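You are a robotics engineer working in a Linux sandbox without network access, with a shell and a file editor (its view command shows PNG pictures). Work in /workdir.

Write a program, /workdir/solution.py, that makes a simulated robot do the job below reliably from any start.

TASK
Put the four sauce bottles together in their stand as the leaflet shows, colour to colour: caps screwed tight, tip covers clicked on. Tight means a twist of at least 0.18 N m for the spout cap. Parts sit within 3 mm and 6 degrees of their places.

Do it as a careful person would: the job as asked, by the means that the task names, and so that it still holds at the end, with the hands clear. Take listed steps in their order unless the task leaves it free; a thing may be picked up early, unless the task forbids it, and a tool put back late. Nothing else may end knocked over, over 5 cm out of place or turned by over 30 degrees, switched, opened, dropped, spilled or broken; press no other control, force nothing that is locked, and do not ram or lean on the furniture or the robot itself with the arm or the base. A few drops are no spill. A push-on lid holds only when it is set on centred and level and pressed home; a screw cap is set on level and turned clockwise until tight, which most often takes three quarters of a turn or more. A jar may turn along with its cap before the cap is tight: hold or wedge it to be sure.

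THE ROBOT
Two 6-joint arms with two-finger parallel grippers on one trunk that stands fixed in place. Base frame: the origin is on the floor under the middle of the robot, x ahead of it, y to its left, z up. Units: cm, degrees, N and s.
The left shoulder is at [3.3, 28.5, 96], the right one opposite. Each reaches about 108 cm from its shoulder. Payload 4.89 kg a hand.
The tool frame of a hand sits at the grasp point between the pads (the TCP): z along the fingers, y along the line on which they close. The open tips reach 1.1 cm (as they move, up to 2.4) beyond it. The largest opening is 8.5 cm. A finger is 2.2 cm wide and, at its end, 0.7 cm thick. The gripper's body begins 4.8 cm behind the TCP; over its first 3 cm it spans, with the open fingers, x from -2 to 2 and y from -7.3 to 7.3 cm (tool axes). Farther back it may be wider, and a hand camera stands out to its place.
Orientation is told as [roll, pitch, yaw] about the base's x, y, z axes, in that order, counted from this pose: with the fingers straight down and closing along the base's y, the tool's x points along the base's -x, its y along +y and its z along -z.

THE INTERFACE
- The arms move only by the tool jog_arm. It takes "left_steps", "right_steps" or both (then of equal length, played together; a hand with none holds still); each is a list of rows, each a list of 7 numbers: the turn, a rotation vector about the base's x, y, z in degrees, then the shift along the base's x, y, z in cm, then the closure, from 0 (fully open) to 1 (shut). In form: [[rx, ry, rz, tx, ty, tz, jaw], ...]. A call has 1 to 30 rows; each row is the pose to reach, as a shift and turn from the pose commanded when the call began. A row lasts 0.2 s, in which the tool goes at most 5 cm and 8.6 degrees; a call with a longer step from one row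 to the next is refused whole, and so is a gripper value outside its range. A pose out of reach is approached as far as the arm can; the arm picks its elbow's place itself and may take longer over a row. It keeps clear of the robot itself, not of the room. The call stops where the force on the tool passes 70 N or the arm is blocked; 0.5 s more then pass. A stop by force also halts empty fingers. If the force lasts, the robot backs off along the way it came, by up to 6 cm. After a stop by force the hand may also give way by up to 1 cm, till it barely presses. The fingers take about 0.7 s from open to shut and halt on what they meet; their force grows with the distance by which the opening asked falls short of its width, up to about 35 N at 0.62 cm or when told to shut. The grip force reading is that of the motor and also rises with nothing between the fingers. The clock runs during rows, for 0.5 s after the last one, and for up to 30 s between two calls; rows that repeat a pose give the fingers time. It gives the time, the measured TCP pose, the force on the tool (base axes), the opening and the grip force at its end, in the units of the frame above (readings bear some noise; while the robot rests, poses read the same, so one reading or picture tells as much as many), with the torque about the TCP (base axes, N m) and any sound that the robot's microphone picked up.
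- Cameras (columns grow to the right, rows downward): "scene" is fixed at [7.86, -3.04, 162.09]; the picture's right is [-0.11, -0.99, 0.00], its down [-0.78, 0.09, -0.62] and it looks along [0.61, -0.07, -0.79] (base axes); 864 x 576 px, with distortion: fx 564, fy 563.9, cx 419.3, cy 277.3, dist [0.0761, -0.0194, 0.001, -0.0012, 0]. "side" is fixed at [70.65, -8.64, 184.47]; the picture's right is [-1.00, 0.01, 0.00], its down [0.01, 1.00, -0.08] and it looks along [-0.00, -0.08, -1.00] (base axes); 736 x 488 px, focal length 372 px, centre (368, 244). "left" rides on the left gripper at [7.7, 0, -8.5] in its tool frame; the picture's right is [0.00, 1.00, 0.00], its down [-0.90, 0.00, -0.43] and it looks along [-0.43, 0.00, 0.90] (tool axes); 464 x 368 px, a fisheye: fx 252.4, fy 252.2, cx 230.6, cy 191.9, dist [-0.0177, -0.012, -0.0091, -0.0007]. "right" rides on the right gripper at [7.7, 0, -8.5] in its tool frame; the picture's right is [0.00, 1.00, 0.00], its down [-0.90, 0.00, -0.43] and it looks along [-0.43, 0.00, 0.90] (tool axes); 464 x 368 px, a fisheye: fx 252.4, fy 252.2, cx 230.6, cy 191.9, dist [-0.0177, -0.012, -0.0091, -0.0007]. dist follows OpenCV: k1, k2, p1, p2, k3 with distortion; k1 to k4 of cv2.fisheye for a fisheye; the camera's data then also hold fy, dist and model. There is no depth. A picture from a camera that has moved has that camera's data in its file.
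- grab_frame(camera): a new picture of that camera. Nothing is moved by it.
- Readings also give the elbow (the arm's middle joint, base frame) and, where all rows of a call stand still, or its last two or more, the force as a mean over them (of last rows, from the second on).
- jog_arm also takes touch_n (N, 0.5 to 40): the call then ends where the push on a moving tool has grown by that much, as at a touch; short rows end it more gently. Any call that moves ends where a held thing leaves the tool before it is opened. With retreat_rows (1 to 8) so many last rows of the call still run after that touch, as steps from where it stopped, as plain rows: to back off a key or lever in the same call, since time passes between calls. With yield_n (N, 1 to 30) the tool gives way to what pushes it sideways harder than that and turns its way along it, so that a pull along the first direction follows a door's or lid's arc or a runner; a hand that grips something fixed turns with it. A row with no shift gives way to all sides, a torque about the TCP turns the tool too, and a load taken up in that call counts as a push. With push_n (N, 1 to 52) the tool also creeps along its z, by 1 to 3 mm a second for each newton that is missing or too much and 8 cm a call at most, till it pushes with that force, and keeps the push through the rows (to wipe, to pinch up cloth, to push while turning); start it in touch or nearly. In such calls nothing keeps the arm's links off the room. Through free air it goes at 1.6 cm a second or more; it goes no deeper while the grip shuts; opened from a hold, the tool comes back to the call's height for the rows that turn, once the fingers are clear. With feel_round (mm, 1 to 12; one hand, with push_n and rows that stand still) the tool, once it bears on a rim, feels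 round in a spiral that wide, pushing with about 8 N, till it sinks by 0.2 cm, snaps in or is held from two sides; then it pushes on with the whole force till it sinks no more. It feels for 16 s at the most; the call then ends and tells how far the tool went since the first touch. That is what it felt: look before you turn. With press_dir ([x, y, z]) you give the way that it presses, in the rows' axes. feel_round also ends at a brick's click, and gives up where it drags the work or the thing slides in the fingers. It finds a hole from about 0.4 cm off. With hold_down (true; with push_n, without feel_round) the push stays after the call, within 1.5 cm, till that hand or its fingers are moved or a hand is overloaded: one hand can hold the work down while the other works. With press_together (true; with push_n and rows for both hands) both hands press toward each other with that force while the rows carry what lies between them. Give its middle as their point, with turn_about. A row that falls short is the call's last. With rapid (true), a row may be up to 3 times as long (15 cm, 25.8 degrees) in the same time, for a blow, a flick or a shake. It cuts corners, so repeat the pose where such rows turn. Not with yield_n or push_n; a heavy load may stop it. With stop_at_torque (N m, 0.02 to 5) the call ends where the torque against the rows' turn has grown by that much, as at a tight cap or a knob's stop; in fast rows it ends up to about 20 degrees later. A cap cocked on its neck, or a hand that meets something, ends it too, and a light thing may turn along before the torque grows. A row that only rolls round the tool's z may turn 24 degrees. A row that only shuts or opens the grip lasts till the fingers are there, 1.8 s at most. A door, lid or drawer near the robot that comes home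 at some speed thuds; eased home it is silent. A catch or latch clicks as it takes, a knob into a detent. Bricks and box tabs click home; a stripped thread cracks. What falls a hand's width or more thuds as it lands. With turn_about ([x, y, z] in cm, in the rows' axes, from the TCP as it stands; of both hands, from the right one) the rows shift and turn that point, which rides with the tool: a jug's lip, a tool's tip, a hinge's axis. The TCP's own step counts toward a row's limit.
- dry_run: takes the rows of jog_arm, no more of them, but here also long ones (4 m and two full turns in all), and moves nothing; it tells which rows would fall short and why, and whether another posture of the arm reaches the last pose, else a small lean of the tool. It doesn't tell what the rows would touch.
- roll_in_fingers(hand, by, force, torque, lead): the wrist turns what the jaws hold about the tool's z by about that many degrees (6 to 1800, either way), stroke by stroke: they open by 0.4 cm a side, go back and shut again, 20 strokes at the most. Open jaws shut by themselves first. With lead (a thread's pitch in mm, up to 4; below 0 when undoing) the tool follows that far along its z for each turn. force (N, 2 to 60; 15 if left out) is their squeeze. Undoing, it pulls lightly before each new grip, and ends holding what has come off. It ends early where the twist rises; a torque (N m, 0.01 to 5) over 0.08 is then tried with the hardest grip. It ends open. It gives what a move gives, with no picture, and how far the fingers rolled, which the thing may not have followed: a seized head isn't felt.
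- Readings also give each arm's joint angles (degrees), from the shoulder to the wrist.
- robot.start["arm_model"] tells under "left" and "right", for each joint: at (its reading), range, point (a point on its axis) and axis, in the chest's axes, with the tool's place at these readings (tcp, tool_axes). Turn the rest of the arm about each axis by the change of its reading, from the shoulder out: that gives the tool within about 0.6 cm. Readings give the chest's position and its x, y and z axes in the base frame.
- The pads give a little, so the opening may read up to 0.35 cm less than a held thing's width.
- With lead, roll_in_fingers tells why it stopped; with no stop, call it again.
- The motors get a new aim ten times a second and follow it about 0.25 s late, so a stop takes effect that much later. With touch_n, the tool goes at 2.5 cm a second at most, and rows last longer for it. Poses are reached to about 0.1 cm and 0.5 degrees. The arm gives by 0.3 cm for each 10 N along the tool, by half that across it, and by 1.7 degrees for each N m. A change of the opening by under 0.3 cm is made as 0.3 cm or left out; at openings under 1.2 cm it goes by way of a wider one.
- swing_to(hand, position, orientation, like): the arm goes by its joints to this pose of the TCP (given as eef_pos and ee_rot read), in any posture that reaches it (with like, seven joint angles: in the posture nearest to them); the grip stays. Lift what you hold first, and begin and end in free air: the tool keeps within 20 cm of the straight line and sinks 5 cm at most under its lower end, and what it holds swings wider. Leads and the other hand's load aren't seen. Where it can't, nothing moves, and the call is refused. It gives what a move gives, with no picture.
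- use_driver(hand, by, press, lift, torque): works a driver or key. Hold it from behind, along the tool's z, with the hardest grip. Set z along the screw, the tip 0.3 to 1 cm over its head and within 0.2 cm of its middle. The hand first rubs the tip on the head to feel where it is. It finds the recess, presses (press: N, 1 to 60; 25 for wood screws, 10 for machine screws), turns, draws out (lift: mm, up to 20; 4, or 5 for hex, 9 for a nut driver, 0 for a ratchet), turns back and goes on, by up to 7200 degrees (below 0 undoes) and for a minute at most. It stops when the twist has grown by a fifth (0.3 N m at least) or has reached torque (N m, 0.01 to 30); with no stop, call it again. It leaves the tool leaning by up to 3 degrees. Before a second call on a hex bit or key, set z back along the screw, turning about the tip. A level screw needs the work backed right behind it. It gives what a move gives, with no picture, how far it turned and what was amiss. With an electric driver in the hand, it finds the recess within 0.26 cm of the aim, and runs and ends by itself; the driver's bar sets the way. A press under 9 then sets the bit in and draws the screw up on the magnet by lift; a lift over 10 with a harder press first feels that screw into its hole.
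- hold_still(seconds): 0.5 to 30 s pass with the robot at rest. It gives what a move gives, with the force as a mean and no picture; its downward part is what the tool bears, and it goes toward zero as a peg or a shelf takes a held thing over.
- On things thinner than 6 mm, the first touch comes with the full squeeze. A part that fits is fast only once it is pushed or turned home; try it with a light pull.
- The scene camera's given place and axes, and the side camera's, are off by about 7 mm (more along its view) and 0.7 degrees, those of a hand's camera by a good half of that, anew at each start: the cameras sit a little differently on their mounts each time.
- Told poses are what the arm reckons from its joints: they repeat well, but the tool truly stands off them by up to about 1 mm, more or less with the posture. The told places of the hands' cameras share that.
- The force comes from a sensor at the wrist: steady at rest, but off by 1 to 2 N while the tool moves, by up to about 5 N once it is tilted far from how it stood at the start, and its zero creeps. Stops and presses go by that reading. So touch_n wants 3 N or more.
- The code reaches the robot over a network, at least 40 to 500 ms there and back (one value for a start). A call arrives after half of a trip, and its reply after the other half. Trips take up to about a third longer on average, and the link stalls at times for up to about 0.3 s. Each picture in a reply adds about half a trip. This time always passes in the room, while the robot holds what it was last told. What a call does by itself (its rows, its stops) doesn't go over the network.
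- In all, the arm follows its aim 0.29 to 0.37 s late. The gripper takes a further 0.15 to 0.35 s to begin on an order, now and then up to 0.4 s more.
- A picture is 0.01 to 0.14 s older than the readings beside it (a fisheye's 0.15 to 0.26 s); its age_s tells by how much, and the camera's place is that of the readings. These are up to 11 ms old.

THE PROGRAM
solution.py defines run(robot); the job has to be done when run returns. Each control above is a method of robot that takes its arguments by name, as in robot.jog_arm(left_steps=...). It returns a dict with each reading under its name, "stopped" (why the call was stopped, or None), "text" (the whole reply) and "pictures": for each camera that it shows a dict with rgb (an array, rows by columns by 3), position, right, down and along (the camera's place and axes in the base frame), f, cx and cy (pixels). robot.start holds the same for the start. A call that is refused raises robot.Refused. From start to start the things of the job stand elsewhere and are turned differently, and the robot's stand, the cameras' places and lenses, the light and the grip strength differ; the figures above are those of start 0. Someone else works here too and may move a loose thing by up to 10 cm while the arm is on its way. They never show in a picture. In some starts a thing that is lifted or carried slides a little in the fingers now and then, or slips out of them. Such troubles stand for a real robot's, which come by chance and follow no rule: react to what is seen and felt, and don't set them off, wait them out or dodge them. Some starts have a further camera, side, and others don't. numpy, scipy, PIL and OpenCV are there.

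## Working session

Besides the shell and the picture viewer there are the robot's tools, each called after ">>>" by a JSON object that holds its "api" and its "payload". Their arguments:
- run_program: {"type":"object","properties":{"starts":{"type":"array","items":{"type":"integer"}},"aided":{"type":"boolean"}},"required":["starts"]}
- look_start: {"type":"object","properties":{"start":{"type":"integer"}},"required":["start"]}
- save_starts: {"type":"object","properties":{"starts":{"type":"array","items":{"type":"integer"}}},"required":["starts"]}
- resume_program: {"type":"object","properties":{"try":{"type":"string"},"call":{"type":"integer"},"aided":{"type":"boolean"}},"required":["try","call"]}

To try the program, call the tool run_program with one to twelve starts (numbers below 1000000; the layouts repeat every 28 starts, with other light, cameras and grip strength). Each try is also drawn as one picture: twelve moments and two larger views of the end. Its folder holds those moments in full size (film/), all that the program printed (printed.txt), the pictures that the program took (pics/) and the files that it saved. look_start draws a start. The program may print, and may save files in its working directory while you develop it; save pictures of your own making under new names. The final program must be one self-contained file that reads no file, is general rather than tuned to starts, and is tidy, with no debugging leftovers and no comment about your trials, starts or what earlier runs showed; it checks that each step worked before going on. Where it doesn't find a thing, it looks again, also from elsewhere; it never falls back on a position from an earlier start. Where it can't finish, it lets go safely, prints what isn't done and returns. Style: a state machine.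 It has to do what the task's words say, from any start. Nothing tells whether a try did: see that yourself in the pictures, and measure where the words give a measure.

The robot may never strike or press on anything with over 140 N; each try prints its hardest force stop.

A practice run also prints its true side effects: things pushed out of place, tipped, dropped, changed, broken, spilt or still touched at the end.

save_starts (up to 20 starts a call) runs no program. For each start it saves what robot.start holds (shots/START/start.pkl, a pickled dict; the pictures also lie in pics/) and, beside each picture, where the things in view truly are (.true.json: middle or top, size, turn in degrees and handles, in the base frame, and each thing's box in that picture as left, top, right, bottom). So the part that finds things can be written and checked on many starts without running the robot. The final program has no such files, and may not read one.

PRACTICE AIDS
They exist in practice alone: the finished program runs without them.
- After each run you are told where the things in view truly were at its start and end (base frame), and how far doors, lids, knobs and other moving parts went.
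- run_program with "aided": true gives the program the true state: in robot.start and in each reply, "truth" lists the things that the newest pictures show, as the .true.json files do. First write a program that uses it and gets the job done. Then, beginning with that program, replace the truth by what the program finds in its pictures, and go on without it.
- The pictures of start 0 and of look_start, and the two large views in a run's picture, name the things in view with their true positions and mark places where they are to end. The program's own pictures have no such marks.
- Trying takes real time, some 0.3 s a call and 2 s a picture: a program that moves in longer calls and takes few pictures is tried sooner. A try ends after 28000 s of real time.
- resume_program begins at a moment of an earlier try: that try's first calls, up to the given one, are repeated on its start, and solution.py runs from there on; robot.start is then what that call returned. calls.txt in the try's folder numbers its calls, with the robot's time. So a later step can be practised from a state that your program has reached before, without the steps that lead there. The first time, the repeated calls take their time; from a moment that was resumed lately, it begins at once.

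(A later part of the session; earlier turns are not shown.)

```bash
cd /workdir; ls; ls dev dev/src tmp; cat dev/build.sh; wc -l dev/src/*; cat dev/src/1_base.py dev/src/2_parts.py
```

```text
dev
pics
runs
shots
solution.py
start0
tmp
dev:
__pycache__
ba.py
build.sh
crop.py
kin.py
learnhand.py
mont.py
p.sh
probe.py
sol.py
src
vis.py

dev/src:
1_base.py
2_parts.py
3_vision.py
4_survey.py
5_fits.py
6_arm.py
7_plan.py

tmp:
a.png
b.png
col.py
leaf0.png
list.py
list2.py
m0.png
m12.png
m4.png
m8.png
o0.png
o14.png
ortho.py
room28.pkl
room29.pkl
room30.pkl
strip.py
t.py
t1.py
t10.py
t2.py
t3.py
t4.py
t5.py
t6.py
t7.py
t8.py
t9.py
#!/bin/bash
cd /workdir; cat dev/src/[0-9]*.py > dev/sol.py
  216 dev/src/1_base.py
  234 dev/src/2_parts.py
  170 dev/src/3_vision.py
  223 dev/src/4_survey.py
  126 dev/src/5_fits.py
  246 dev/src/6_arm.py
  223 dev/src/7_plan.py
 1438 total
"""Put four sauce bottles together in their stand, colour to colour.

The program is a state machine (class Job). It surveys the table with the hand cameras and then
works through the leaflet: bottles, neck seals, drip valves, spout caps, tightening, tip covers.
Each part is looked at right before it is taken, again in the hand, and once more in its place.

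Units are cm, degrees, N and N m. Places are in the robot's base frame unless told otherwise.
"""
from collections import namedtuple
from functools import lru_cache
from itertools import combinations, permutations, product
from math import acos, asin, atan2, cos, degrees, hypot, radians, sin, sqrt

import cv2
import numpy as np
from scipy.ndimage import map_coordinates
from scipy.optimize import least_squares, linear_sum_assignment
from scipy.spatial.transform import Rotation

HANDS = ("right", "left")
UP = np.array([0.0, 0.0, 1.0])
FLAT = np.array([1.0, 1.0, 0.0])


class Setback(Exception):
    """A step did not work; it may be tried again after a fresh look."""


# ---------------------------------------------------------------------------------- geometry

def norm(v):
    return np.linalg.norm(v, axis=-1)


def unit(v):
    v = np.asarray(v, float)
    return v / (norm(v)[..., None] + 1e-12)


def heading(azimuth):
    return np.array([cos(radians(azimuth)), sin(radians(azimuth)), 0.0])


def azimuth_of(v):
    return degrees(atan2(v[1], v[0]))


def angle_between(a, b):
    return degrees(acos(np.clip(unit(a) @ unit(b), -1, 1)))


def turn(vector):
    """The rotation matrix of a rotation vector in degrees."""
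    return cv2.Rodrigues(np.radians(np.asarray(vector, float)))[0]


def turn_vector(matrix):
    return Rotation.from_matrix(matrix).as_rotvec(degrees=True)


def swing(a, b):
    """The shortest rotation vector that takes direction a to direction b."""
    return unit(np.cross(a, b)) * angle_between(a, b)


def across(axis):
    """Two unit vectors at right angles to an axis and to each other."""
    first = unit(np.cross(axis, UP if abs(axis[2]) < 0.9 else [1.0, 0.0, 0.0]))
    return first, np.cross(axis, first)


def at_height(point, z):
    return np.array([point[0], point[1], z], float)


def grid(*ranges):
    """All points of a lattice, one per row."""
    return np.stack(np.meshgrid(*ranges, indexing="ij"), -1).reshape(-1, len(ranges))


def span(half, step):
    return np.arange(-round(half / step), round(half / step) + 1) * step


def box_distance(offset, half):
    """The signed distance to a box, of points given from its middle along its axes."""
    excess = np.abs(offset) - half
    return norm(np.maximum(excess, 0)) + np.minimum(excess.max(-1), 0)


class Frame:
    """An origin with two level axes, u and v."""

    def __init__(self, origin, yaw):
        self.origin, self.yaw = np.asarray(origin, float), yaw
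        self.u, self.v = heading(yaw), heading(yaw + 90)
        self.axes = np.array([self.u, self.v, UP])

    def point(self, local):
        return self.origin + np.asarray(local, float) @ self.axes

    def local(self, points):
        return (points - self.origin) @ self.axes.T


# --------------------------------------------------------------------------------- the robot

FINGERS_DOWN = np.diag([-1.0, 1.0, -1.0])
FULL_OPENING = 8.53
PAD_HALF_WIDTH, PAD_THICKNESS, PAD_LENGTH = 1.1, 0.7, 3.75
ARM_BASE = {"right": np.array([6.0, -42.0, 96.0]), "left": np.array([6.0, 42.0, 96.0])}
UPPER_ARM, FOREARM, WRIST_SIDE, WRIST_STEP, WRIST_TO_TCP = 42.5, 39.2, 13.4, 10.0, 24.2
JOINT_RANGE = np.array([[-165, 165], [-90, 107], [14, 159], [-61, 268], [20, 160], [-171, 171]])
CAMERA_PLACE = np.array([7.7, 0.0, -8.5])
CAMERA_AXES = Rotation.from_matrix(np.array([[0, 1, 0], [-0.902, 0, -0.4316], [-0.4316, 0, 0.902]]).T).as_matrix()

Posture = namedtuple("Posture", "joints balls")


class Pose(namedtuple("Pose", "position rotation")):
    def shifted(self, offset):
        return Pose(self.position + offset, self.rotation)

    def turned(self, vector, about):
        return Pose(about + turn(vector) @ (self.position - about), turn(vector) @ self.rotation)

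    def gap(self, other):
        """The distance and the angle to another pose."""
        return norm(other.position - self.position), norm(turn_vector(other.rotation @ self.rotation.T))

    @property
    def lean(self):
        return angle_between(self.rotation[:, 2], -UP)

    @property
    def eye(self):
        return self.position + self.rotation @ CAMERA_PLACE


def aim(yaw, lean=0.0, toward=0.0):
    """A tool orientation: fingers down and turned by yaw, then leant toward an azimuth."""
    return turn(np.cross(heading(toward), UP) * lean) @ turn(UP * yaw) @ FINGERS_DOWN


def reach_of_tips(opening):
    """How far the finger tips stand beyond the TCP at an opening."""
    return sqrt(5.75 ** 2 - (opening / 2 - 0.55) ** 2) - 3.3


def posture(hand, position, rotation):
    """The joint angles of a pose and balls that fill the arm; None if it is out of reach."""
    side = 1 if hand == "right" else -1
    base, forward = ARM_BASE[hand], rotation[:, 2]
    wrist = position - WRIST_TO_TCP * forward - base
    radius = hypot(wrist[0], wrist[1])
    if radius < 25:
        return None
    pan = atan2(wrist[1], wrist[0]) - side * asin(WRIST_SIDE / radius)
    out, lateral = np.array([cos(pan), sin(pan), 0]), np.array([-sin(pan), cos(pan), 0])
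    pitch = atan2(-(forward @ out), -forward[2])
    step = cos(pitch) * out - sin(pitch) * UP
    inner = wrist - WRIST_STEP * step
    ahead, above = inner @ out, inner[2]
    bend = (ahead ** 2 + above ** 2 - UPPER_ARM ** 2 - FOREARM ** 2) / (2 * UPPER_ARM * FOREARM)
    if abs(bend) > 1:
        return None
    elbow = acos(bend)
    lift = atan2(ahead, above) - atan2(FOREARM * sin(elbow), UPPER_ARM + FOREARM * cos(elbow))
    joints = np.degrees([side * pan, lift, elbow, lift + elbow - pitch, acos(side * forward @ lateral),
                         atan2(side * step @ rotation[:, 1], -step @ rotation[:, 0])])
    if (joints < JOINT_RANGE[:, 0]).any() or (joints > JOINT_RANGE[:, 1]).any():
        return None
    end = ahead * out + above * UP
    knee = UPPER_ARM * (sin(lift) * out + cos(lift) * UP)
    centres = [wrist - 5 * step, inner, inner - 3 * step, (inner + end) / 2, end - 3 * side * lateral,
               end, end + (knee - end) / 6, end + (knee - end) / 3]
    return Posture(joints, np.c_[base + np.array(centres), np.full(len(centres), 4.8)])


def pose_of(hand, joints):
    """The pose that joint angles give."""
    side = 1 if hand == "right" else -1
    lift, elbow, fold, tilt, roll = np.radians(joints[1:])
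    out, lateral, pitch = heading(side * joints[0]), heading(side * joints[0] + 90), lift + elbow - fold
    step = cos(pitch) * out - sin(pitch) * UP
    forward = side * cos(tilt) * lateral - sin(tilt) * (sin(pitch) * out + cos(pitch) * UP)
    x_axis = -cos(roll) * step - side * sin(roll) * np.cross(forward, step)
    wrist = sum(length * (sin(angle) * out + cos(angle) * UP) for length, angle in ((UPPER_ARM, lift),
                                                                                  (FOREARM, lift + elbow)))
    wrist += ARM_BASE[hand] + side * WRIST_SIDE * lateral + WRIST_STEP * step
    return Pose(wrist + WRIST_TO_TCP * forward, np.array([x_axis, np.cross(forward, x_axis), forward]).T)


@lru_cache(maxsize=64)
def hand_balls(opening):
    """Balls (x, y, z, radius) in the tool frame that outline the hand at an opening."""
    inner, tip = opening / 2, reach_of_tips(opening)
    finger = [(x, inner + y, tip - back, 0.0) for x in (-PAD_HALF_WIDTH, 0, PAD_HALF_WIDTH)
              for y, back in ((0, 0), (0.7, 0), (0, 1.2), (1.3, 0.65), (0, 2.4), (1.3, 1.8), (1.3, 3))]
    for x in (-0.8, 0.8):
        finger += [(x, inner + 1.0, tip - 4.9, 1.0), (x, (inner + 2.3) / 2, tip / 2 - 6.5, 1.1)]
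        for share in (0, 0.33, 0.67, 1):
            finger.append((x * 0.8, (1 - share) * (inner + 2.45) + share * 6.3,
                           (1 - share) * (tip - 5.1) - share * 8.4, 0.8))
    finger += [(0, 1.2, -6.5, 1.8), (0, 3.2, -8.7, 1.8)]
    body = [(0, 0, z, 4.1) for z in (-13, -16, -19, -22, -25, -27)]
    body += [(0, 0, -9, 2.2), (2.6, 0, -11.3, 1.3), (5.2, 0, -11.5, 1.0), (8.1, 0, -10, 1.9),
             (-4.3, 0.7, -9.7, 1.8), (-4.3, -0.7, -9.7, 1.8), (-4.2, 0, -11.3, 2.0)]
    return np.array(finger + [(x, -y, z, r) for x, y, z, r in finger] + body)


def placed(balls, position, rotation):
    """Balls of the tool frame in the base frame."""
    return np.c_[position + balls[:, :3] @ rotation.T, balls[:, 3]]


# --------------------------------------------------------------------------------- the parts

class Shape:
    """A solid of revolution, given by its outline as (radius, height) corners."""

    STEP, BORDER = 0.04, 1.0

    def __init__(self, outline):
        self.outline = np.array(outline, float)
        self.radius, self.height = self.outline.max(0)
        self.size = hypot(self.radius, self.height / 2)
        radii = np.arange(0, self.radius + self.BORDER, self.STEP)
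        heights = np.arange(-self.BORDER, self.height + self.BORDER, self.STEP)
        closed = self.outline
        if closed[0, 0] == 0:
            closed = np.vstack([closed[1:-1], closed[-2:0:-1] * [-1, 1]])
        closed = closed.astype(np.float32)
        self.field = np.array([[-cv2.pointPolygonTest(closed, (r, h), True) for h in heights] for r in radii])
        self.limit = np.array([[0, -self.BORDER], [radii[-1], heights[-1]]])

    def distance(self, radius, height):
        """The signed distance to the surface."""
        r, h = np.minimum(radius, self.limit[1, 0]), np.clip(height, *self.limit[:, 1])
        inside = map_coordinates(self.field, [r / self.STEP, (h + self.BORDER) / self.STEP], order=1, mode="nearest")
        return inside + np.hypot(radius - r, height - h)


BOTTLE_RADIUS, BOTTLE_HEIGHT, SHOULDER, NECK_RADIUS, MOUTH_RADIUS = 2.5, 13.0, 11.2, 1.7, 1.45
LABEL_BAND = (5.7, 9.7)
SEAL_RADIUS, SEAL_CORD = 2.05, 0.25
SHAPES = {
    "bottle": Shape([(0, 0), (BOTTLE_RADIUS, 0), (BOTTLE_RADIUS, SHOULDER), (NECK_RADIUS, SHOULDER),
                     (NECK_RADIUS, BOTTLE_HEIGHT), (0, BOTTLE_HEIGHT)]),
    "seal": Shape([(SEAL_RADIUS + SEAL_CORD * cos(a), SEAL_CORD + SEAL_CORD * sin(a))
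                   for a in np.radians(np.arange(0, 360, 45))]),
    "valve": Shape([(0, 0), (1.42, 0), (1.42, 0.6), (1.75, 0.6), (1.75, 0.85), (0.6, 0.85), (0.6, 1.95), (0, 1.95)]),
    "cap": Shape([(0, 0), (2.25, 0), (2.25, 2.25), (1.7, 2.75), (1.2, 2.75), (0.6, 4.65), (0.33, 4.65), (0.33, 5.5),
                  (0, 5.5)]),
    "cover": Shape([(0, 0), (0.7, 0), (0.7, 1.5), (0.5, 1.8), (0, 1.8)]),
}
SAUCES = ("brown", "yellow", "red", "green")
SEATS = {"bottle": 0.0, "seal": 11.2, "valve": 12.35, "cap": 11.75, "cover": 16.3}  # bases over the cup's floor

TABLE_TOP, TABLE_DEPTH = 72.0, 76.0
TRAY_FLOOR, TRAY_RIM, RIM_WIDTH, RIB_TOP, RIB_HALF = 72.6, 73.3, 0.9, 73.4, (1.4, 2.8)
STAND_HALF, CUP_FLOOR, CUP_RIM, CUP_RADII = np.array([14.4, 5.0, 2.4]), 73.0, 76.8, (2.65, 2.9)
CUPS = np.array([[u, 0.7, 0.0] for u in (-10.65, -3.55, 3.55, 10.65)])
STAND_LABELS = np.array([[u, -4.3, 2.0] for u in CUPS[:, 0]])
LABEL_HALF, LABEL_LEAN = (3.2, 0.7), 60.0
LEAFLET_WIDTH, LEAFLET_LENGTH, LEAFLET_LEAN, LEAFLET_FOOT = 42.0, 30.0, 25.0, 20.0


def colour_of(kind, sauce):
    return {"seal": "black", "valve": "blue"}.get(kind, sauce)


class Part:
    """A part with its middle and its axis, which points up once the part is in its place."""

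    def __init__(self, kind, colour, middle, axis=UP):
        self.kind, self.colour, self.shape = kind, colour, SHAPES[kind]
        self.middle, self.axis = np.array(middle, float), unit(axis)

    def __str__(self):
        return f"{self.colour} {self.kind}"

    def moved(self, middle, axis=None):
        return Part(self.kind, self.colour, middle, self.axis if axis is None else axis)

    def carried(self, position, rotation):
        """The part that is given in a tool's frame, in the base frame."""
        return self.moved(position + rotation @ self.middle, rotation @ self.axis)

    def relative_to(self, position, rotation):
        return self.moved(rotation.T @ (self.middle - position), rotation.T @ self.axis)

    def point(self, height):
        """The point on the axis at a height over the part's own base."""
        return self.middle + self.axis * (height - self.shape.height / 2)

    @property
    def top(self):
        return self.point(self.shape.height)

    @property
    def tilt(self):
        return angle_between(self.axis, UP)

    @property
    def lowest(self):
        radii, heights = self.shape.outline.T
        slope = sqrt(max(0.0, 1 - self.axis[2] ** 2))
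        return self.point(0)[2] + (heights * self.axis[2] - radii * slope).min()

    def resting_on(self, floor):
        return self.moved(self.middle + UP * (floor - self.lowest))

    def distance(self, points):
        offset = points - self.point(0)
        height = offset @ self.axis
        return self.shape.distance(np.sqrt(np.maximum((offset ** 2).sum(-1) - height ** 2, 0)), height)

    def miss(self, origin, rays):
        """By how much each ray passes the part's coloured surface; below zero where it meets it."""
        if self.kind == "bottle":
            return self.miss_label(origin, rays)
        along = (rays @ (self.middle - origin))[:, None]
        for count, half in ((21, self.shape.size), (9, self.shape.size / 10)):
            along = along + np.linspace(-half, half, count)
            distance = self.distance(origin + along[..., None] * rays[:, None])
            along = np.take_along_axis(along, distance.argmin(1)[:, None], 1)
        return distance.min(1)

    def miss_label(self, origin, rays):
        offset, rise = origin - self.point(np.mean(LABEL_BAND)), rays @ self.axis
        sideways = rays - rise[:, None] * self.axis
        slope = norm(sideways) + 1e-9
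        nearest = -(sideways @ offset) / slope ** 2
        radius = norm(offset - (offset @ self.axis) * self.axis + nearest[:, None] * sideways)
        entry = nearest - np.sqrt(np.maximum(BOTTLE_RADIUS ** 2 - radius ** 2, 0.05)) / slope
        beyond = (np.abs(offset @ self.axis + entry * rise) - np.ptp(LABEL_BAND) / 2) * slope
        return np.maximum(radius - BOTTLE_RADIUS, beyond)

    def balls(self):
        """Points on the outline, as balls without a radius."""
        first, second = across(self.axis)
        rim = [first * cos(a) + second * sin(a) for a in np.radians(np.arange(0, 360, 45))]
        rings = [(r, h) for r, h in self.shape.outline if r > 0]
        if self.kind == "bottle":
            rings += [(self.shape.radius, h) for h in (2.5, 5, 7.5)]
        return np.array([[*(self.point(h) + r * way), 0.0] for r, h in rings for way in rim])


class Room:
    """What is known of the table and of the things on it."""

    def __init__(self):
        self.table = None
        self.table_width = None
        self.stand = None
        self.order = None
        self.leaflet = None
        self.trays = []
        self.ribs = []
        self.loose = []
        self.fitted = {}

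    @property
    def parts(self):
        return self.loose + list(self.fitted.values())

    def cup(self, colour):
        return at_height(self.stand.point(CUPS[self.order.index(colour)]), CUP_FLOOR)

    def seat(self, kind, sauce):
        """A part as it sits once it is fitted."""
        bottle = self.fitted.get(("bottle", sauce))
        foot = at_height(bottle.middle, CUP_FLOOR) if bottle else self.cup(sauce)
        return Part(kind, colour_of(kind, sauce), foot + UP * (SEATS[kind] + SHAPES[kind].height / 2))

    def stack(self, sauce):
        return [part for (_, name), part in self.fitted.items() if name == sauce]

    def move_stand(self, stand):
        """Take over a new place of the stand; what stands in it has gone along if it has really moved."""
        if self.stand and norm(stand.point(CUPS) - self.stand.point(CUPS)).max() > 0.25:
            for part in self.fitted.values():
                part.middle = stand.point(self.stand.local(part.middle))
        self.stand = stand

    def move_stack(self, sauce, point):
        for part in self.stack(sauce):
            part.middle = at_height(point, part.middle[2])

    def floor_under(self, points):
        on_tray = sum((np.abs(frame.local(points)[..., :2]) < half).all(-1) for frame, half in self.trays)
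        return TABLE_TOP + (TRAY_FLOOR - TABLE_TOP) * (on_tray > 0)

    def inside_table(self, points):
        """How far points lie inside the table's outline."""
        half = np.array([self.table_width, TABLE_DEPTH]) / 2
        return -box_distance(self.table.local(points)[..., :2] - half, half)

    def to_walls(self, points):
        local = self.table.local(points)
        return np.minimum(self.table_width - local[..., 0], TABLE_DEPTH - local[..., 1])

    def to_leaflet(self, points):
        u, v, z = np.moveaxis(self.leaflet.local(points), -1, 0)
        lean = radians(LEAFLET_LEAN)
        excess = np.stack([np.abs(u) - LEAFLET_WIDTH / 2, np.maximum(z * sin(lean) - v * cos(lean), v - LEAFLET_FOOT),
                           z - LEAFLET_LENGTH * cos(lean)], -1)
        return norm(np.maximum(excess, 0)) + np.minimum(excess.max(-1), 0)

    def to_stand(self, points):
        local = self.stand.local(points)
        return np.minimum(box_distance(local - [0, 0, 1.6], [*STAND_HALF[:2], 1.6]),
                          box_distance(local - [0, CUPS[0, 1], STAND_HALF[2]], [13.6, CUP_RADII[1], STAND_HALF[2]]))

    def to_ground(self, points):
        """The distance to the table top, the trays and their ribs."""
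        height = points[..., 2]
        nearest = height - TABLE_TOP
        for frame, half in self.trays:
            outside = box_distance(frame.local(points)[..., :2], half)
            for beside, top in ((outside, TRAY_FLOOR), (np.abs(outside + RIM_WIDTH / 2) - RIM_WIDTH / 2, TRAY_RIM)):
                over = height - top
                nearest = np.minimum(nearest, np.hypot(np.maximum(beside, 0), np.maximum(over, 0))
                                     + np.minimum(np.maximum(beside, over), 0))
        for frame in self.ribs:
            nearest = np.minimum(nearest, box_distance(frame.local(points), [*RIB_HALF, RIB_TOP - TABLE_TOP - 0.1]))
        return nearest

    def to_steps(self, points):
        """The level distance to the table's edge, the trays' rims and the ribs."""
        nearest = [self.inside_table(points)]
        nearest += [np.abs(box_distance(frame.local(points)[..., :2], half) + 0.5) - 0.5 for frame, half in self.trays]
        nearest += [box_distance(frame.local(points)[..., :2], RIB_HALF) for frame in self.ribs]
        return np.min(nearest, 0)

    def to_things(self, points, skip=()):
        """The distance to walls, leaflet, stand and parts, less a margin for what is known only roughly."""
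        nearest = np.minimum(np.minimum(self.to_walls(points), self.to_leaflet(points)) - 0.4, self.to_stand(points))
        for part in self.parts:
            near = norm(points - part.middle) < part.shape.size + 8
            if part not in skip and near.any():
                nearest[near] = np.minimum(nearest[near], part.distance(points[near]))
        return nearest

    def hides(self, eye, point, skip=()):
        """Whether the leaflet, the stand or a bottle with its parts is in the line of sight to a point."""
        small = [part for part in self.loose if part.kind != "bottle"]
        line = np.linspace(eye, point + unit(eye - point), 80)
        return bool((np.minimum(self.to_things(line, [*skip, *small]), 9)[self.to_walls(line) > 1] < 0.3).any())
```

```bash
cd /workdir; cat dev/src/3_vision.py dev/src/4_survey.py
```

```text
# ------------------------------------------------------------------------------------ vision

# Straight stretches of the fully open gripper's outline (tool frame, the side y > 0), and how
# many points are taken along each.
GRIPPER_EDGES = (
    ((1.05, 4.33, 0.90), (1.07, 4.90, 0.93), 3), ((-1.00, 4.26, 1.11), (1.00, 4.25, 1.10), 5),
    ((-1.05, 4.26, -2.50), (-1.05, 4.26, 0.80), 7), ((0.80, 5.52, -0.88), (0.90, 5.50, -2.57), 4),
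    ((0.84, 6.09, -3.18), (0.91, 6.52, -3.42), 3), ((1.28, 7.28, -4.40), (1.26, 7.10, -5.93), 6),
    ((1.24, 0.71, -4.91), (1.25, 1.26, -4.92), 4), ((1.18, 1.55, -5.10), (1.12, 1.56, -5.28), 2),
)
HUES = {"red": (-20, 10), "brown": (10, 35), "yellow": (35, 70), "green": (100, 162), "teal": (162, 200),
        "blue": (200, 235)}
WIDEST_VIEW = 56.0

Blob = namedtuple("Blob", "ray solid_angle border wholeness")


def sample(image, pixels):
    return map_coordinates(image, [pixels[..., 1], pixels[..., 0]], order=1, mode="nearest")


def morph(mask, operation, size):
    return cv2.morphologyEx(mask.astype(np.uint8), operation, np.ones((size, size), np.uint8)) > 0


def steepest(layers, spots, outward, reach):
    """Near each spot, along its outward direction: the place of the steepest edge, and that edge's step."""
    steps = span(reach, 0.25)
    profile = np.dstack([sample(layer, spots[:, None] + steps[:, None] * outward[:, None]) for layer in layers])
    rise, steps = profile[:, 6:] - profile[:, :-6], steps[3:-3]
    rise = norm(rise) if len(layers) > 1 else rise[..., 0]
    weight = np.maximum(rise - rise.max(1, keepdims=True) / 2, 0) * (np.abs(steps - steps[rise.argmax(1), None]) < 2)
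    return spots + outward * (weight @ steps / (weight.sum(1) + 1e-9))[:, None], rise.max(1)


class Lens:
    """The fisheye of a hand camera, and how it truly sits on its mount."""

    def __init__(self, picture):
        self.focal = np.array([picture["f"], picture.get("fy", picture["f"])])
        self.centre = np.array([picture["cx"], picture["cy"]])
        self.bend = picture["dist"]
        self.size = np.array(picture["rgb"].shape[1::-1])
        self.mount = np.zeros(6)
        self.white = np.ones(3, np.float32)
        pixels = np.dstack(np.meshgrid(*map(np.arange, self.size)))
        self.field = self.rays(pixels)[..., 2] > cos(radians(WIDEST_VIEW))
        self.field[[0, -1]] = self.field[:, [0, -1]] = False

    def stretch(self, angle):
        return angle * (1 + sum(k * angle ** (2 * n + 2) for n, k in enumerate(self.bend)))

    def rays(self, pixels):
        offset, angles = (pixels - self.centre) / self.focal, np.linspace(0, 1.35, 400)
        angle = np.interp(norm(offset), self.stretch(angles), angles)[..., None]
        return np.concatenate([unit(offset) * np.sin(angle), np.cos(angle)], -1)

    def project(self, points):
        """Pixels of points in the camera's own frame."""
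        radius = norm(points[..., :2]) + 1e-9
        angle = np.minimum(np.arctan2(radius, points[..., 2]), 1.35)
        return self.centre + self.focal * points[..., :2] * (self.stretch(angle) / radius)[..., None]

    def project_tool(self, points, mount=None):
        """Pixels of points in the tool frame."""
        mount = self.mount if mount is None else mount
        return self.project(((points - CAMERA_PLACE) @ CAMERA_AXES - mount[:3]) @ turn(mount[3:]))

    def calibrate(self, pictures):
        """Find the mount from the open gripper's outline, and the colour cast from grey things."""
        pixels = np.concatenate([p["rgb"][20:230:3, 60:400:3].reshape(-1, 3) for p in pictures]).astype(float)
        brightest = pixels.max(1)
        grey = pixels[(pixels.min(1) > 0.78 * brightest) & (brightest > 80) & (brightest < 240)]
        self.white = np.median(grey / grey.mean(1, keepdims=True), 0).astype(np.float32)

        image = np.max([p["rgb"].mean(-1) for p in pictures], 0)
        points, ways = [], []
        for (start, end, count), side in product(GRIPPER_EDGES, (1, -1)):
            start, end = np.multiply(start, [1, side, 1]), np.multiply(end, [1, side, 1])
            points += [start + (end - start) * (n + 0.5) / count for n in range(count)]
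            ways += [(end - start) * side] * count
        points = np.array(points)
        tangents = unit(self.project_tool(points + 1e-3 * np.array(ways)) - self.project_tool(points))
        outward = tangents[:, ::-1] * [1, -1]

        def contrast(mount):
            spots = self.project_tool(points, mount)
            return (sample(image, spots + 3 * outward) - sample(image, spots - 3 * outward)).mean()

        mount = max(grid(span(1, 0.1), span(1, 0.1), span(1.2, 0.3), [0], [0], [0]), key=contrast)
        for reach in (6, 4, 3):
            edges, steps = steepest([image], self.project_tool(points, mount), outward, reach)
            clear = (steps > 12) & (edges[:, 1] < self.size[1] - 4)

            def errors(trial):
                return np.r_[((self.project_tool(points, trial) - edges) * outward).sum(1)[clear], trial[3:] * 0.8]

            mount = least_squares(errors, mount, loss="soft_l1", f_scale=0.4).x
        self.mount = mount

    def gripper_mask(self, opening):
        """The pixels that the hand's own fingers and palm cover."""
        inner, tip = opening / 2, reach_of_tips(opening)
        pad = grid([-1.1, 0, 1.1], [inner, inner + 0.7], [tip - 0.1, tip - 2, tip - 4])
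        backing = grid([-1.0, 1.0], [inner + 0.7, inner + 1.35], [tip - 0.6, tip - 2, tip - 4])
        links = np.vstack([grid([-1.9, 1.9], [inner + 0.2, inner + 1.5, inner + 3.2], [tip - 4.1]),
                           grid([-1.9, 1.9], [1.0, 4.0, 7.2], [-8.0])])
        palm = grid([-1.5, 1.5], [-3.2, -1.6, 0], [-4.8, -7.5])
        mask = np.zeros(self.size[::-1], np.uint8)
        for corners, side in product((pad, backing, links, palm), (1, -1)):
            hull = cv2.convexHull(self.project_tool(corners * [1, side, 1]).round().astype(np.int32))
            cv2.fillConvexPoly(mask, hull, 1)
        return morph(mask, cv2.MORPH_DILATE, 3)


class View:
    """A hand camera's picture, with its pixels sorted by colour."""

    def __init__(self, picture, lens, opening):
        told = Rotation.from_matrix(np.array([picture["right"], picture["down"], picture["along"]]).T).as_matrix()
        self.lens = lens
        self.origin = picture["position"] + told @ lens.mount[:3]
        self.axes = told @ turn(lens.mount[3:])
        self.open = lens.field & ~lens.gripper_mask(opening)
        self.rgb = cv2.GaussianBlur(picture["rgb"].astype(np.float32), (0, 0), 0.6) / lens.white
        hue, saturation, value = cv2.split(cv2.cvtColor(self.rgb, cv2.COLOR_RGB2HSV))
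        hue = (hue + 30) % 360 - 30
        self.light = np.log(self.rgb[..., 1:].mean(-1) + 12)
        self.chroma = saturation * value / 100
        self.colours, self.known_blobs = {}, {}
        for name, (low, high) in HUES.items():
            tinted = (hue >= low) & (hue < high) & self.open & (saturation > 0.16) & (self.chroma > 0.04)
            strong = morph(tinted & (saturation > 0.3) & (self.chroma > 0.09), cv2.MORPH_OPEN, 2)
            self.colours[name] = morph(strong, cv2.MORPH_DILATE, 5) & tinted

    def project(self, points):
        return self.lens.project((points - self.origin) @ self.axes)

    def rays(self, pixels):
        return self.lens.rays(pixels) @ self.axes.T

    def under(self, mask, pixels):
        pixels = np.clip(pixels.round().astype(int), 0, self.lens.size - 1)
        return mask[pixels[..., 1], pixels[..., 0]]

    def shows(self, points, colour=None):
        """Whether points lie in the open part of the picture, and on a colour if one is given."""
        return self.under(self.colours[colour] if colour else self.open, self.project(points))

    def scale(self, point):
        """Centimetres per pixel at a point."""
        return norm(point - self.origin) / self.lens.focal[0]

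    def on_level(self, rays, z):
        return self.origin + rays * ((z - self.origin[2]) / np.minimum(rays[..., 2], -0.05))[..., None]

    def blobs(self, colour):
        if colour not in self.known_blobs:
            mask = morph(morph(self.colours[colour], cv2.MORPH_CLOSE, 3), cv2.MORPH_OPEN, 3)
            contours = cv2.findContours(mask.astype(np.uint8), cv2.RETR_EXTERNAL, cv2.CHAIN_APPROX_NONE)[0]
            self.known_blobs[colour] = [self.blob(contour[:, 0]) for contour in contours]
        return self.known_blobs[colour]

    def blob(self, border):
        free = self.under(self.open, border[:, None] + grid([-1, 0, 1], [-1, 0, 1])).all(1)
        outward = unit(np.roll(border, -2, 0) - np.roll(border, 2, 0))[:, ::-1] * [-1, 1]
        border = steepest(np.moveaxis(self.rgb, -1, 0), border + 0.3 * outward, outward, 3)[0]
        moments = cv2.moments(border.astype(np.float32))
        middle = np.array([moments["m10"], moments["m01"]]) / max(moments["m00"], 1e-6)
        return Blob(self.rays(middle), moments["m00"] / self.lens.focal.prod(), self.rays(border[free]), free.mean())


# ------------------------------------------------------------- finding things by their edges

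def edge(start, end, step, count=24):
    """A pattern of point pairs along a line: the first of each is brighter and lies a step off it."""
    points = np.linspace(start, end, count)
    return np.array([points + step, points - step])


def ring(bright, dark, count=32):
    """A pattern of point pairs on two circles."""
    ways = np.array([heading(360 * n / count) for n in range(count)])
    return np.array([ways * bright, ways * dark])


def contrast(views, pairs, layer="light", limit=9.0):
    """The mean step between the paired points of patterns (..., 2, count, 3)."""
    total = seen = 0
    for view in views:
        pixels = view.project(pairs)
        shown = view.under(view.open, pixels).all(-2)
        values = sample(getattr(view, layer), pixels)
        total = total + (np.clip(values[..., 0, :] - values[..., 1, :], -limit, limit) * shown).sum(-1)
        seen = seen + shown.sum(-1)
    return total / np.maximum(seen, 0.6 * pairs.shape[-2])


def search(pattern, score, frame, ranges, rounds=2):
    """The frame, shifted and turned within ranges of (half, step) for u, v and yaw, where a pattern scores best."""
    halves, steps = np.array(ranges, float).T
    best = np.zeros(3)
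    for _ in range(rounds + 1):
        trials = best + grid(*map(span, halves, steps))
        shape = (-1,) + (1,) * (pattern.ndim - 1)
        flat = (pattern[..., 0] + 1j * pattern[..., 1]) * np.exp(1j * np.radians(trials[:, 2])).reshape(shape)
        flat += (trials[:, 0] + 1j * trials[:, 1]).reshape(shape)
        scores = score(frame.point(np.stack(np.broadcast_arrays(flat.real, flat.imag, pattern[..., 2]), -1)))
        best = trials[scores.argmax()]
        halves, steps = np.minimum(halves, steps), steps / 3
    return Frame(frame.point([*best[:2], 0]), frame.yaw + best[2]), scores.max()


FIXED = (0, 1)
ORDERS = np.array(list(permutations(range(4))))
LABEL_UPWARD = np.array([0, sin(radians(LABEL_LEAN)), cos(radians(LABEL_LEAN))])
LABEL_SPOTS = STAND_LABELS[:, None] + np.array([[u, 0, 0] + LABEL_UPWARD * w
                                                 for u in np.linspace(-2.8, 2.8, 5) for w in (-0.35, 0.35)])


def label_cover(views, spots):
    """For the spots (..., 4, count, 3) of the stand's labels: how well each colour covers each label."""
    cover = []
    for colour in SAUCES:
        shares = [view.shows(spots, colour).mean(-1) for view in views]
        cover.append(np.sort(shares, 0)[-2:].mean(0))
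    return np.stack(cover, -1)


def find_stand(views):
    """The stand's frame and the order of its colours, from the row of labels; None if it is not in view."""
    pitch, guesses = CUPS[1, 0] - CUPS[0, 0], []
    for view in views:
        spots = [(colour, view.on_level(blob.ray, TABLE_TOP + STAND_LABELS[0, 2]))
                 for colour in SAUCES for blob in view.blobs(colour)]
        for (first, a), (second, b) in combinations(spots, 2):
            if first != second and abs(norm(a - b) - pitch) < 1.0:
                yaw = azimuth_of(b - a if np.cross(b - a, a)[2] > 0 else a - b)
                between = Frame(at_height((a + b) / 2, TABLE_TOP), yaw)
                guesses += [Frame(between.point([n * pitch, -STAND_LABELS[0, 1], 0]), yaw) for n in (-1, 0, 1)]
    if not guesses:
        return None

    def score(spots):
        return label_cover(views, spots)[..., range(4), ORDERS].mean(-1).max(-1)

    guess = guesses[score(np.array([frame.point(LABEL_SPOTS) for frame in guesses])).argmax()]
    stand = search(LABEL_SPOTS, score, guess, [(0.9, 0.3), (0.9, 0.3), (4, 2)], rounds=0)[0]
    cover = label_cover(views, stand.point(LABEL_SPOTS))[range(4), ORDERS]
    best = cover.sum(1).argmax()
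    if (np.sort(cover[best])[:2] < (0.05, 0.6)).any():
        return None
    return refine_stand(views, stand), [SAUCES[n] for n in ORDERS[best]]


def refine_stand(views, stand):
    """The stand's frame, to a fraction of a pixel, from the borders of its labels."""
    gap = min(view.scale(stand.origin) for view in views)
    along, upward = np.array([1.0, 0, 0]), LABEL_UPWARD
    borders = []
    for label, side in product(STAND_LABELS, (1, -1)):
        for out, reach, other, length, count in ((upward, LABEL_HALF[1], along, 2.8, 5),
                                                 (along, LABEL_HALF[0], upward, 0.5, 3)):
            middle = label + side * reach * out
            borders.append(edge(middle - length * other, middle + length * other, -side * gap * out, count))
    return search(np.concatenate(borders, 1), lambda pairs: contrast(views, pairs, "chroma"), stand,
                  [(0.45, 0.15), (0.45, 0.15), (1.5, 0.75)])[0]


def find_table(views, stand):
    """The table's frame, at its front left corner, and its width up to the wall."""
    def score(pairs):
        return contrast(views, pairs, limit=0.5)

    front = search(edge([-35, 0, 0], [35, 0, 0], [0, 0.5, 0]), score, Frame(stand.point([0, -22, 0]), stand.yaw),
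                   [FIXED, (14, 0.5), (30, 1.0)], rounds=1)[0]
    table = search(edge([0, 2, 0], [0, 45, 0], [0.5, 0, 0]), score, Frame(front.point([-44, 0, 0]), front.yaw),
                   [(16, 0.4), FIXED, FIXED], rounds=1)[0]
    seam = np.concatenate([edge([side, 1, 0], [side, 60, 0], [side, 0, 0], 60) for side in (0.6, -0.6)], 1)
    wall = search(seam, lambda pairs: contrast(views, pairs, limit=0.1), Frame(table.point([97, 0, 0]), table.yaw),
                  [(7, 0.25), FIXED, FIXED], rounds=1)[0]
    return table, table.local(wall.origin)[0]


def find_leaflet(views, table, width):
    """The frame at the middle of the leaflet's lower edge."""
    def score(pairs):
        return contrast(views, pairs, limit=0.25)

    half, upward = LEAFLET_WIDTH / 2, np.array([0, sin(radians(LEAFLET_LEAN)), cos(radians(LEAFLET_LEAN))])
    foot = edge([-15, 0, 0], [15, 0, 0], [0, 0.35, 0], 20)
    sides = [edge([side * half, 0, 0] + upward, [side * half, 0, 0] + 10 * upward, [-side * 0.35, 0, 0], 8)
             for side in (1, -1)]
    leaflet = Frame(table.point([width / 2 - 4, 47, 0]), table.yaw)
    leaflet = search(foot, score, leaflet, [FIXED, (11, 0.35), (21, 1.5)], rounds=1)[0]
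    return search(np.concatenate([foot] + sides, 1), score, leaflet, [(16, 0.35), FIXED, FIXED], rounds=1)[0]


MAP_STEP = 0.2


def table_map(room, z):
    """A lattice of points over the table, as rows and columns."""
    columns, rows = np.meshgrid(np.arange(0, room.table_width, MAP_STEP), np.arange(0, TABLE_DEPTH, MAP_STEP))
    return room.table.point(np.dstack([columns, rows, np.full_like(rows, z - TABLE_TOP)]))


def find_trays(views, room):
    spots = table_map(room, TRAY_RIM)
    teal = sum(view.shows(spots, "teal").astype(int) for view in views)
    seen = sum(view.shows(spots).astype(int) for view in views)
    mask = morph(teal > 0.5 * seen, cv2.MORPH_OPEN, 5).astype(np.uint8)
    trays = []
    for contour in cv2.findContours(mask, cv2.RETR_EXTERNAL, cv2.CHAIN_APPROX_SIMPLE)[0]:
        middle, size, yaw = cv2.minAreaRect(contour)
        if min(size) * MAP_STEP > 12:
            frame = Frame(room.table.point([*np.multiply(middle, MAP_STEP), 0]), room.table.yaw + yaw)
            trays.append((frame, np.multiply(size, MAP_STEP / 2)))
    return trays


def ring_map(view, spots, bright, dark):
    """For each spot of a lattice: how much brighter than a dark circle the bright circles are, all round."""
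    pixels = view.project(spots)
    light, reach = sample(view.light, pixels), round(max(*bright, dark) / MAP_STEP) + 1
    steps = []
    for radius in bright:
        for sector in np.split(ring(radius, dark, 36), 6, axis=1):
            kernel = np.zeros((2 * reach + 1, 2 * reach + 1), np.float32)
            for circle, sign in zip((sector[..., :2] / MAP_STEP).round().astype(int) + reach, (1, -1)):
                np.add.at(kernel, tuple(circle.T), sign / len(circle))
            steps.append(cv2.filter2D(light, -1, kernel))
    shown = morph(view.under(view.open, pixels), cv2.MORPH_ERODE, 2 * reach - 3)
    return np.sort(steps, 0)[1] * shown


def peaks(scores, spots, least, apart):
    """The spots with the highest scores, best first."""
    found, scores = [], scores.copy()
    while scores.max() > least and len(found) < 25:
        found.append(spots[np.unravel_index(scores.argmax(), scores.shape)])
        scores[norm(spots - found[-1]) < apart] = 0
    return found


def find_seals(views, room):
    """Dark rings that lie on the ribs, the trays or the table."""
    found = []
    for floor in (RIB_TOP, TABLE_TOP + 0.3):
        spots = table_map(room, floor + SEAL_CORD)
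        scores = np.sort([ring_map(view, spots, (1.2, 2.9), SEAL_RADIUS) for view in views], 0)[-2:].mean(0)
        for spot in peaks(scores * (room.to_stand(spots) > 1.5), spots, 0.17, 3.5):
            if all(norm(spot - seal.middle) > 3.5 for seal in found):
                found.append(Part("seal", "black", spot))
    return found


def bottle_wall(view, foot, heights):
    """Pixels of the side of a standing bottle that faces a camera, a row for each height; None if not in view."""
    facing = unit((view.origin - foot) * FLAT)
    rim = np.array([foot + BOTTLE_RADIUS * facing @ turn(UP * angle) for angle in span(56, 14)])
    pixels = view.project(np.array([rim + UP * height for height in heights]))
    steep = angle_between(view.origin - foot - UP * LABEL_BAND[1], UP) < 10
    return None if steep or not view.under(view.open, pixels).all() else pixels


def label_evidence(views, foot):
    """How much darker than its body the label of a bottle that stands here is, and how well each colour covers it."""
    steps, covers = [], [np.zeros(4)]
    for view in views:
        pixels = bottle_wall(view, foot, (LABEL_BAND[0] + 0.8, LABEL_BAND[1] - 0.8, 3.0, 4.2, 11.0))
        if pixels is not None:
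            pale = np.log(sample(view.rgb.min(-1), pixels) + 12).mean(1)
            steps.append(np.clip(min(pale[2:4].mean(), pale[4]) - pale[:2].mean(), 0, 0.4))
            covers.append([view.under(view.colours[colour], pixels[:2]).mean() for colour in SAUCES])
    return sum(steps) / max(len(steps), 2), np.sort(covers, 0)[-2:].mean(0)


def find_bottles(views, room):
    """Bottles that stand outside the stand: a dark mouth in a white ring, with a label below."""
    feet = table_map(room, TABLE_TOP)
    feet[..., 2] = room.floor_under(feet)
    rings = np.array([ring_map(view, feet + UP * BOTTLE_HEIGHT, (NECK_RADIUS,), 1.15) for view in views])
    scores = rings.clip(0, 0.3).sum(0) / np.maximum((rings != 0).sum(0), 2.5) * (room.to_stand(feet) > 2)
    likely = []
    for foot in peaks(scores, feet, 0.04, 2.5):
        step, cover = label_evidence(views, foot)
        likely.append((scores[norm(feet - foot) == 0][0] * step * 10 * (cover + 0.1), foot))
    if not likely:
        return []
    fitness = np.array([fitness for fitness, _ in likely])
    return [Part("bottle", SAUCES[colour], likely[n][1] + UP * BOTTLE_HEIGHT / 2)
            for n, colour in zip(*linear_sum_assignment(np.sqrt(fitness), maximize=True)) if fitness[n, colour] > 0.02]
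```

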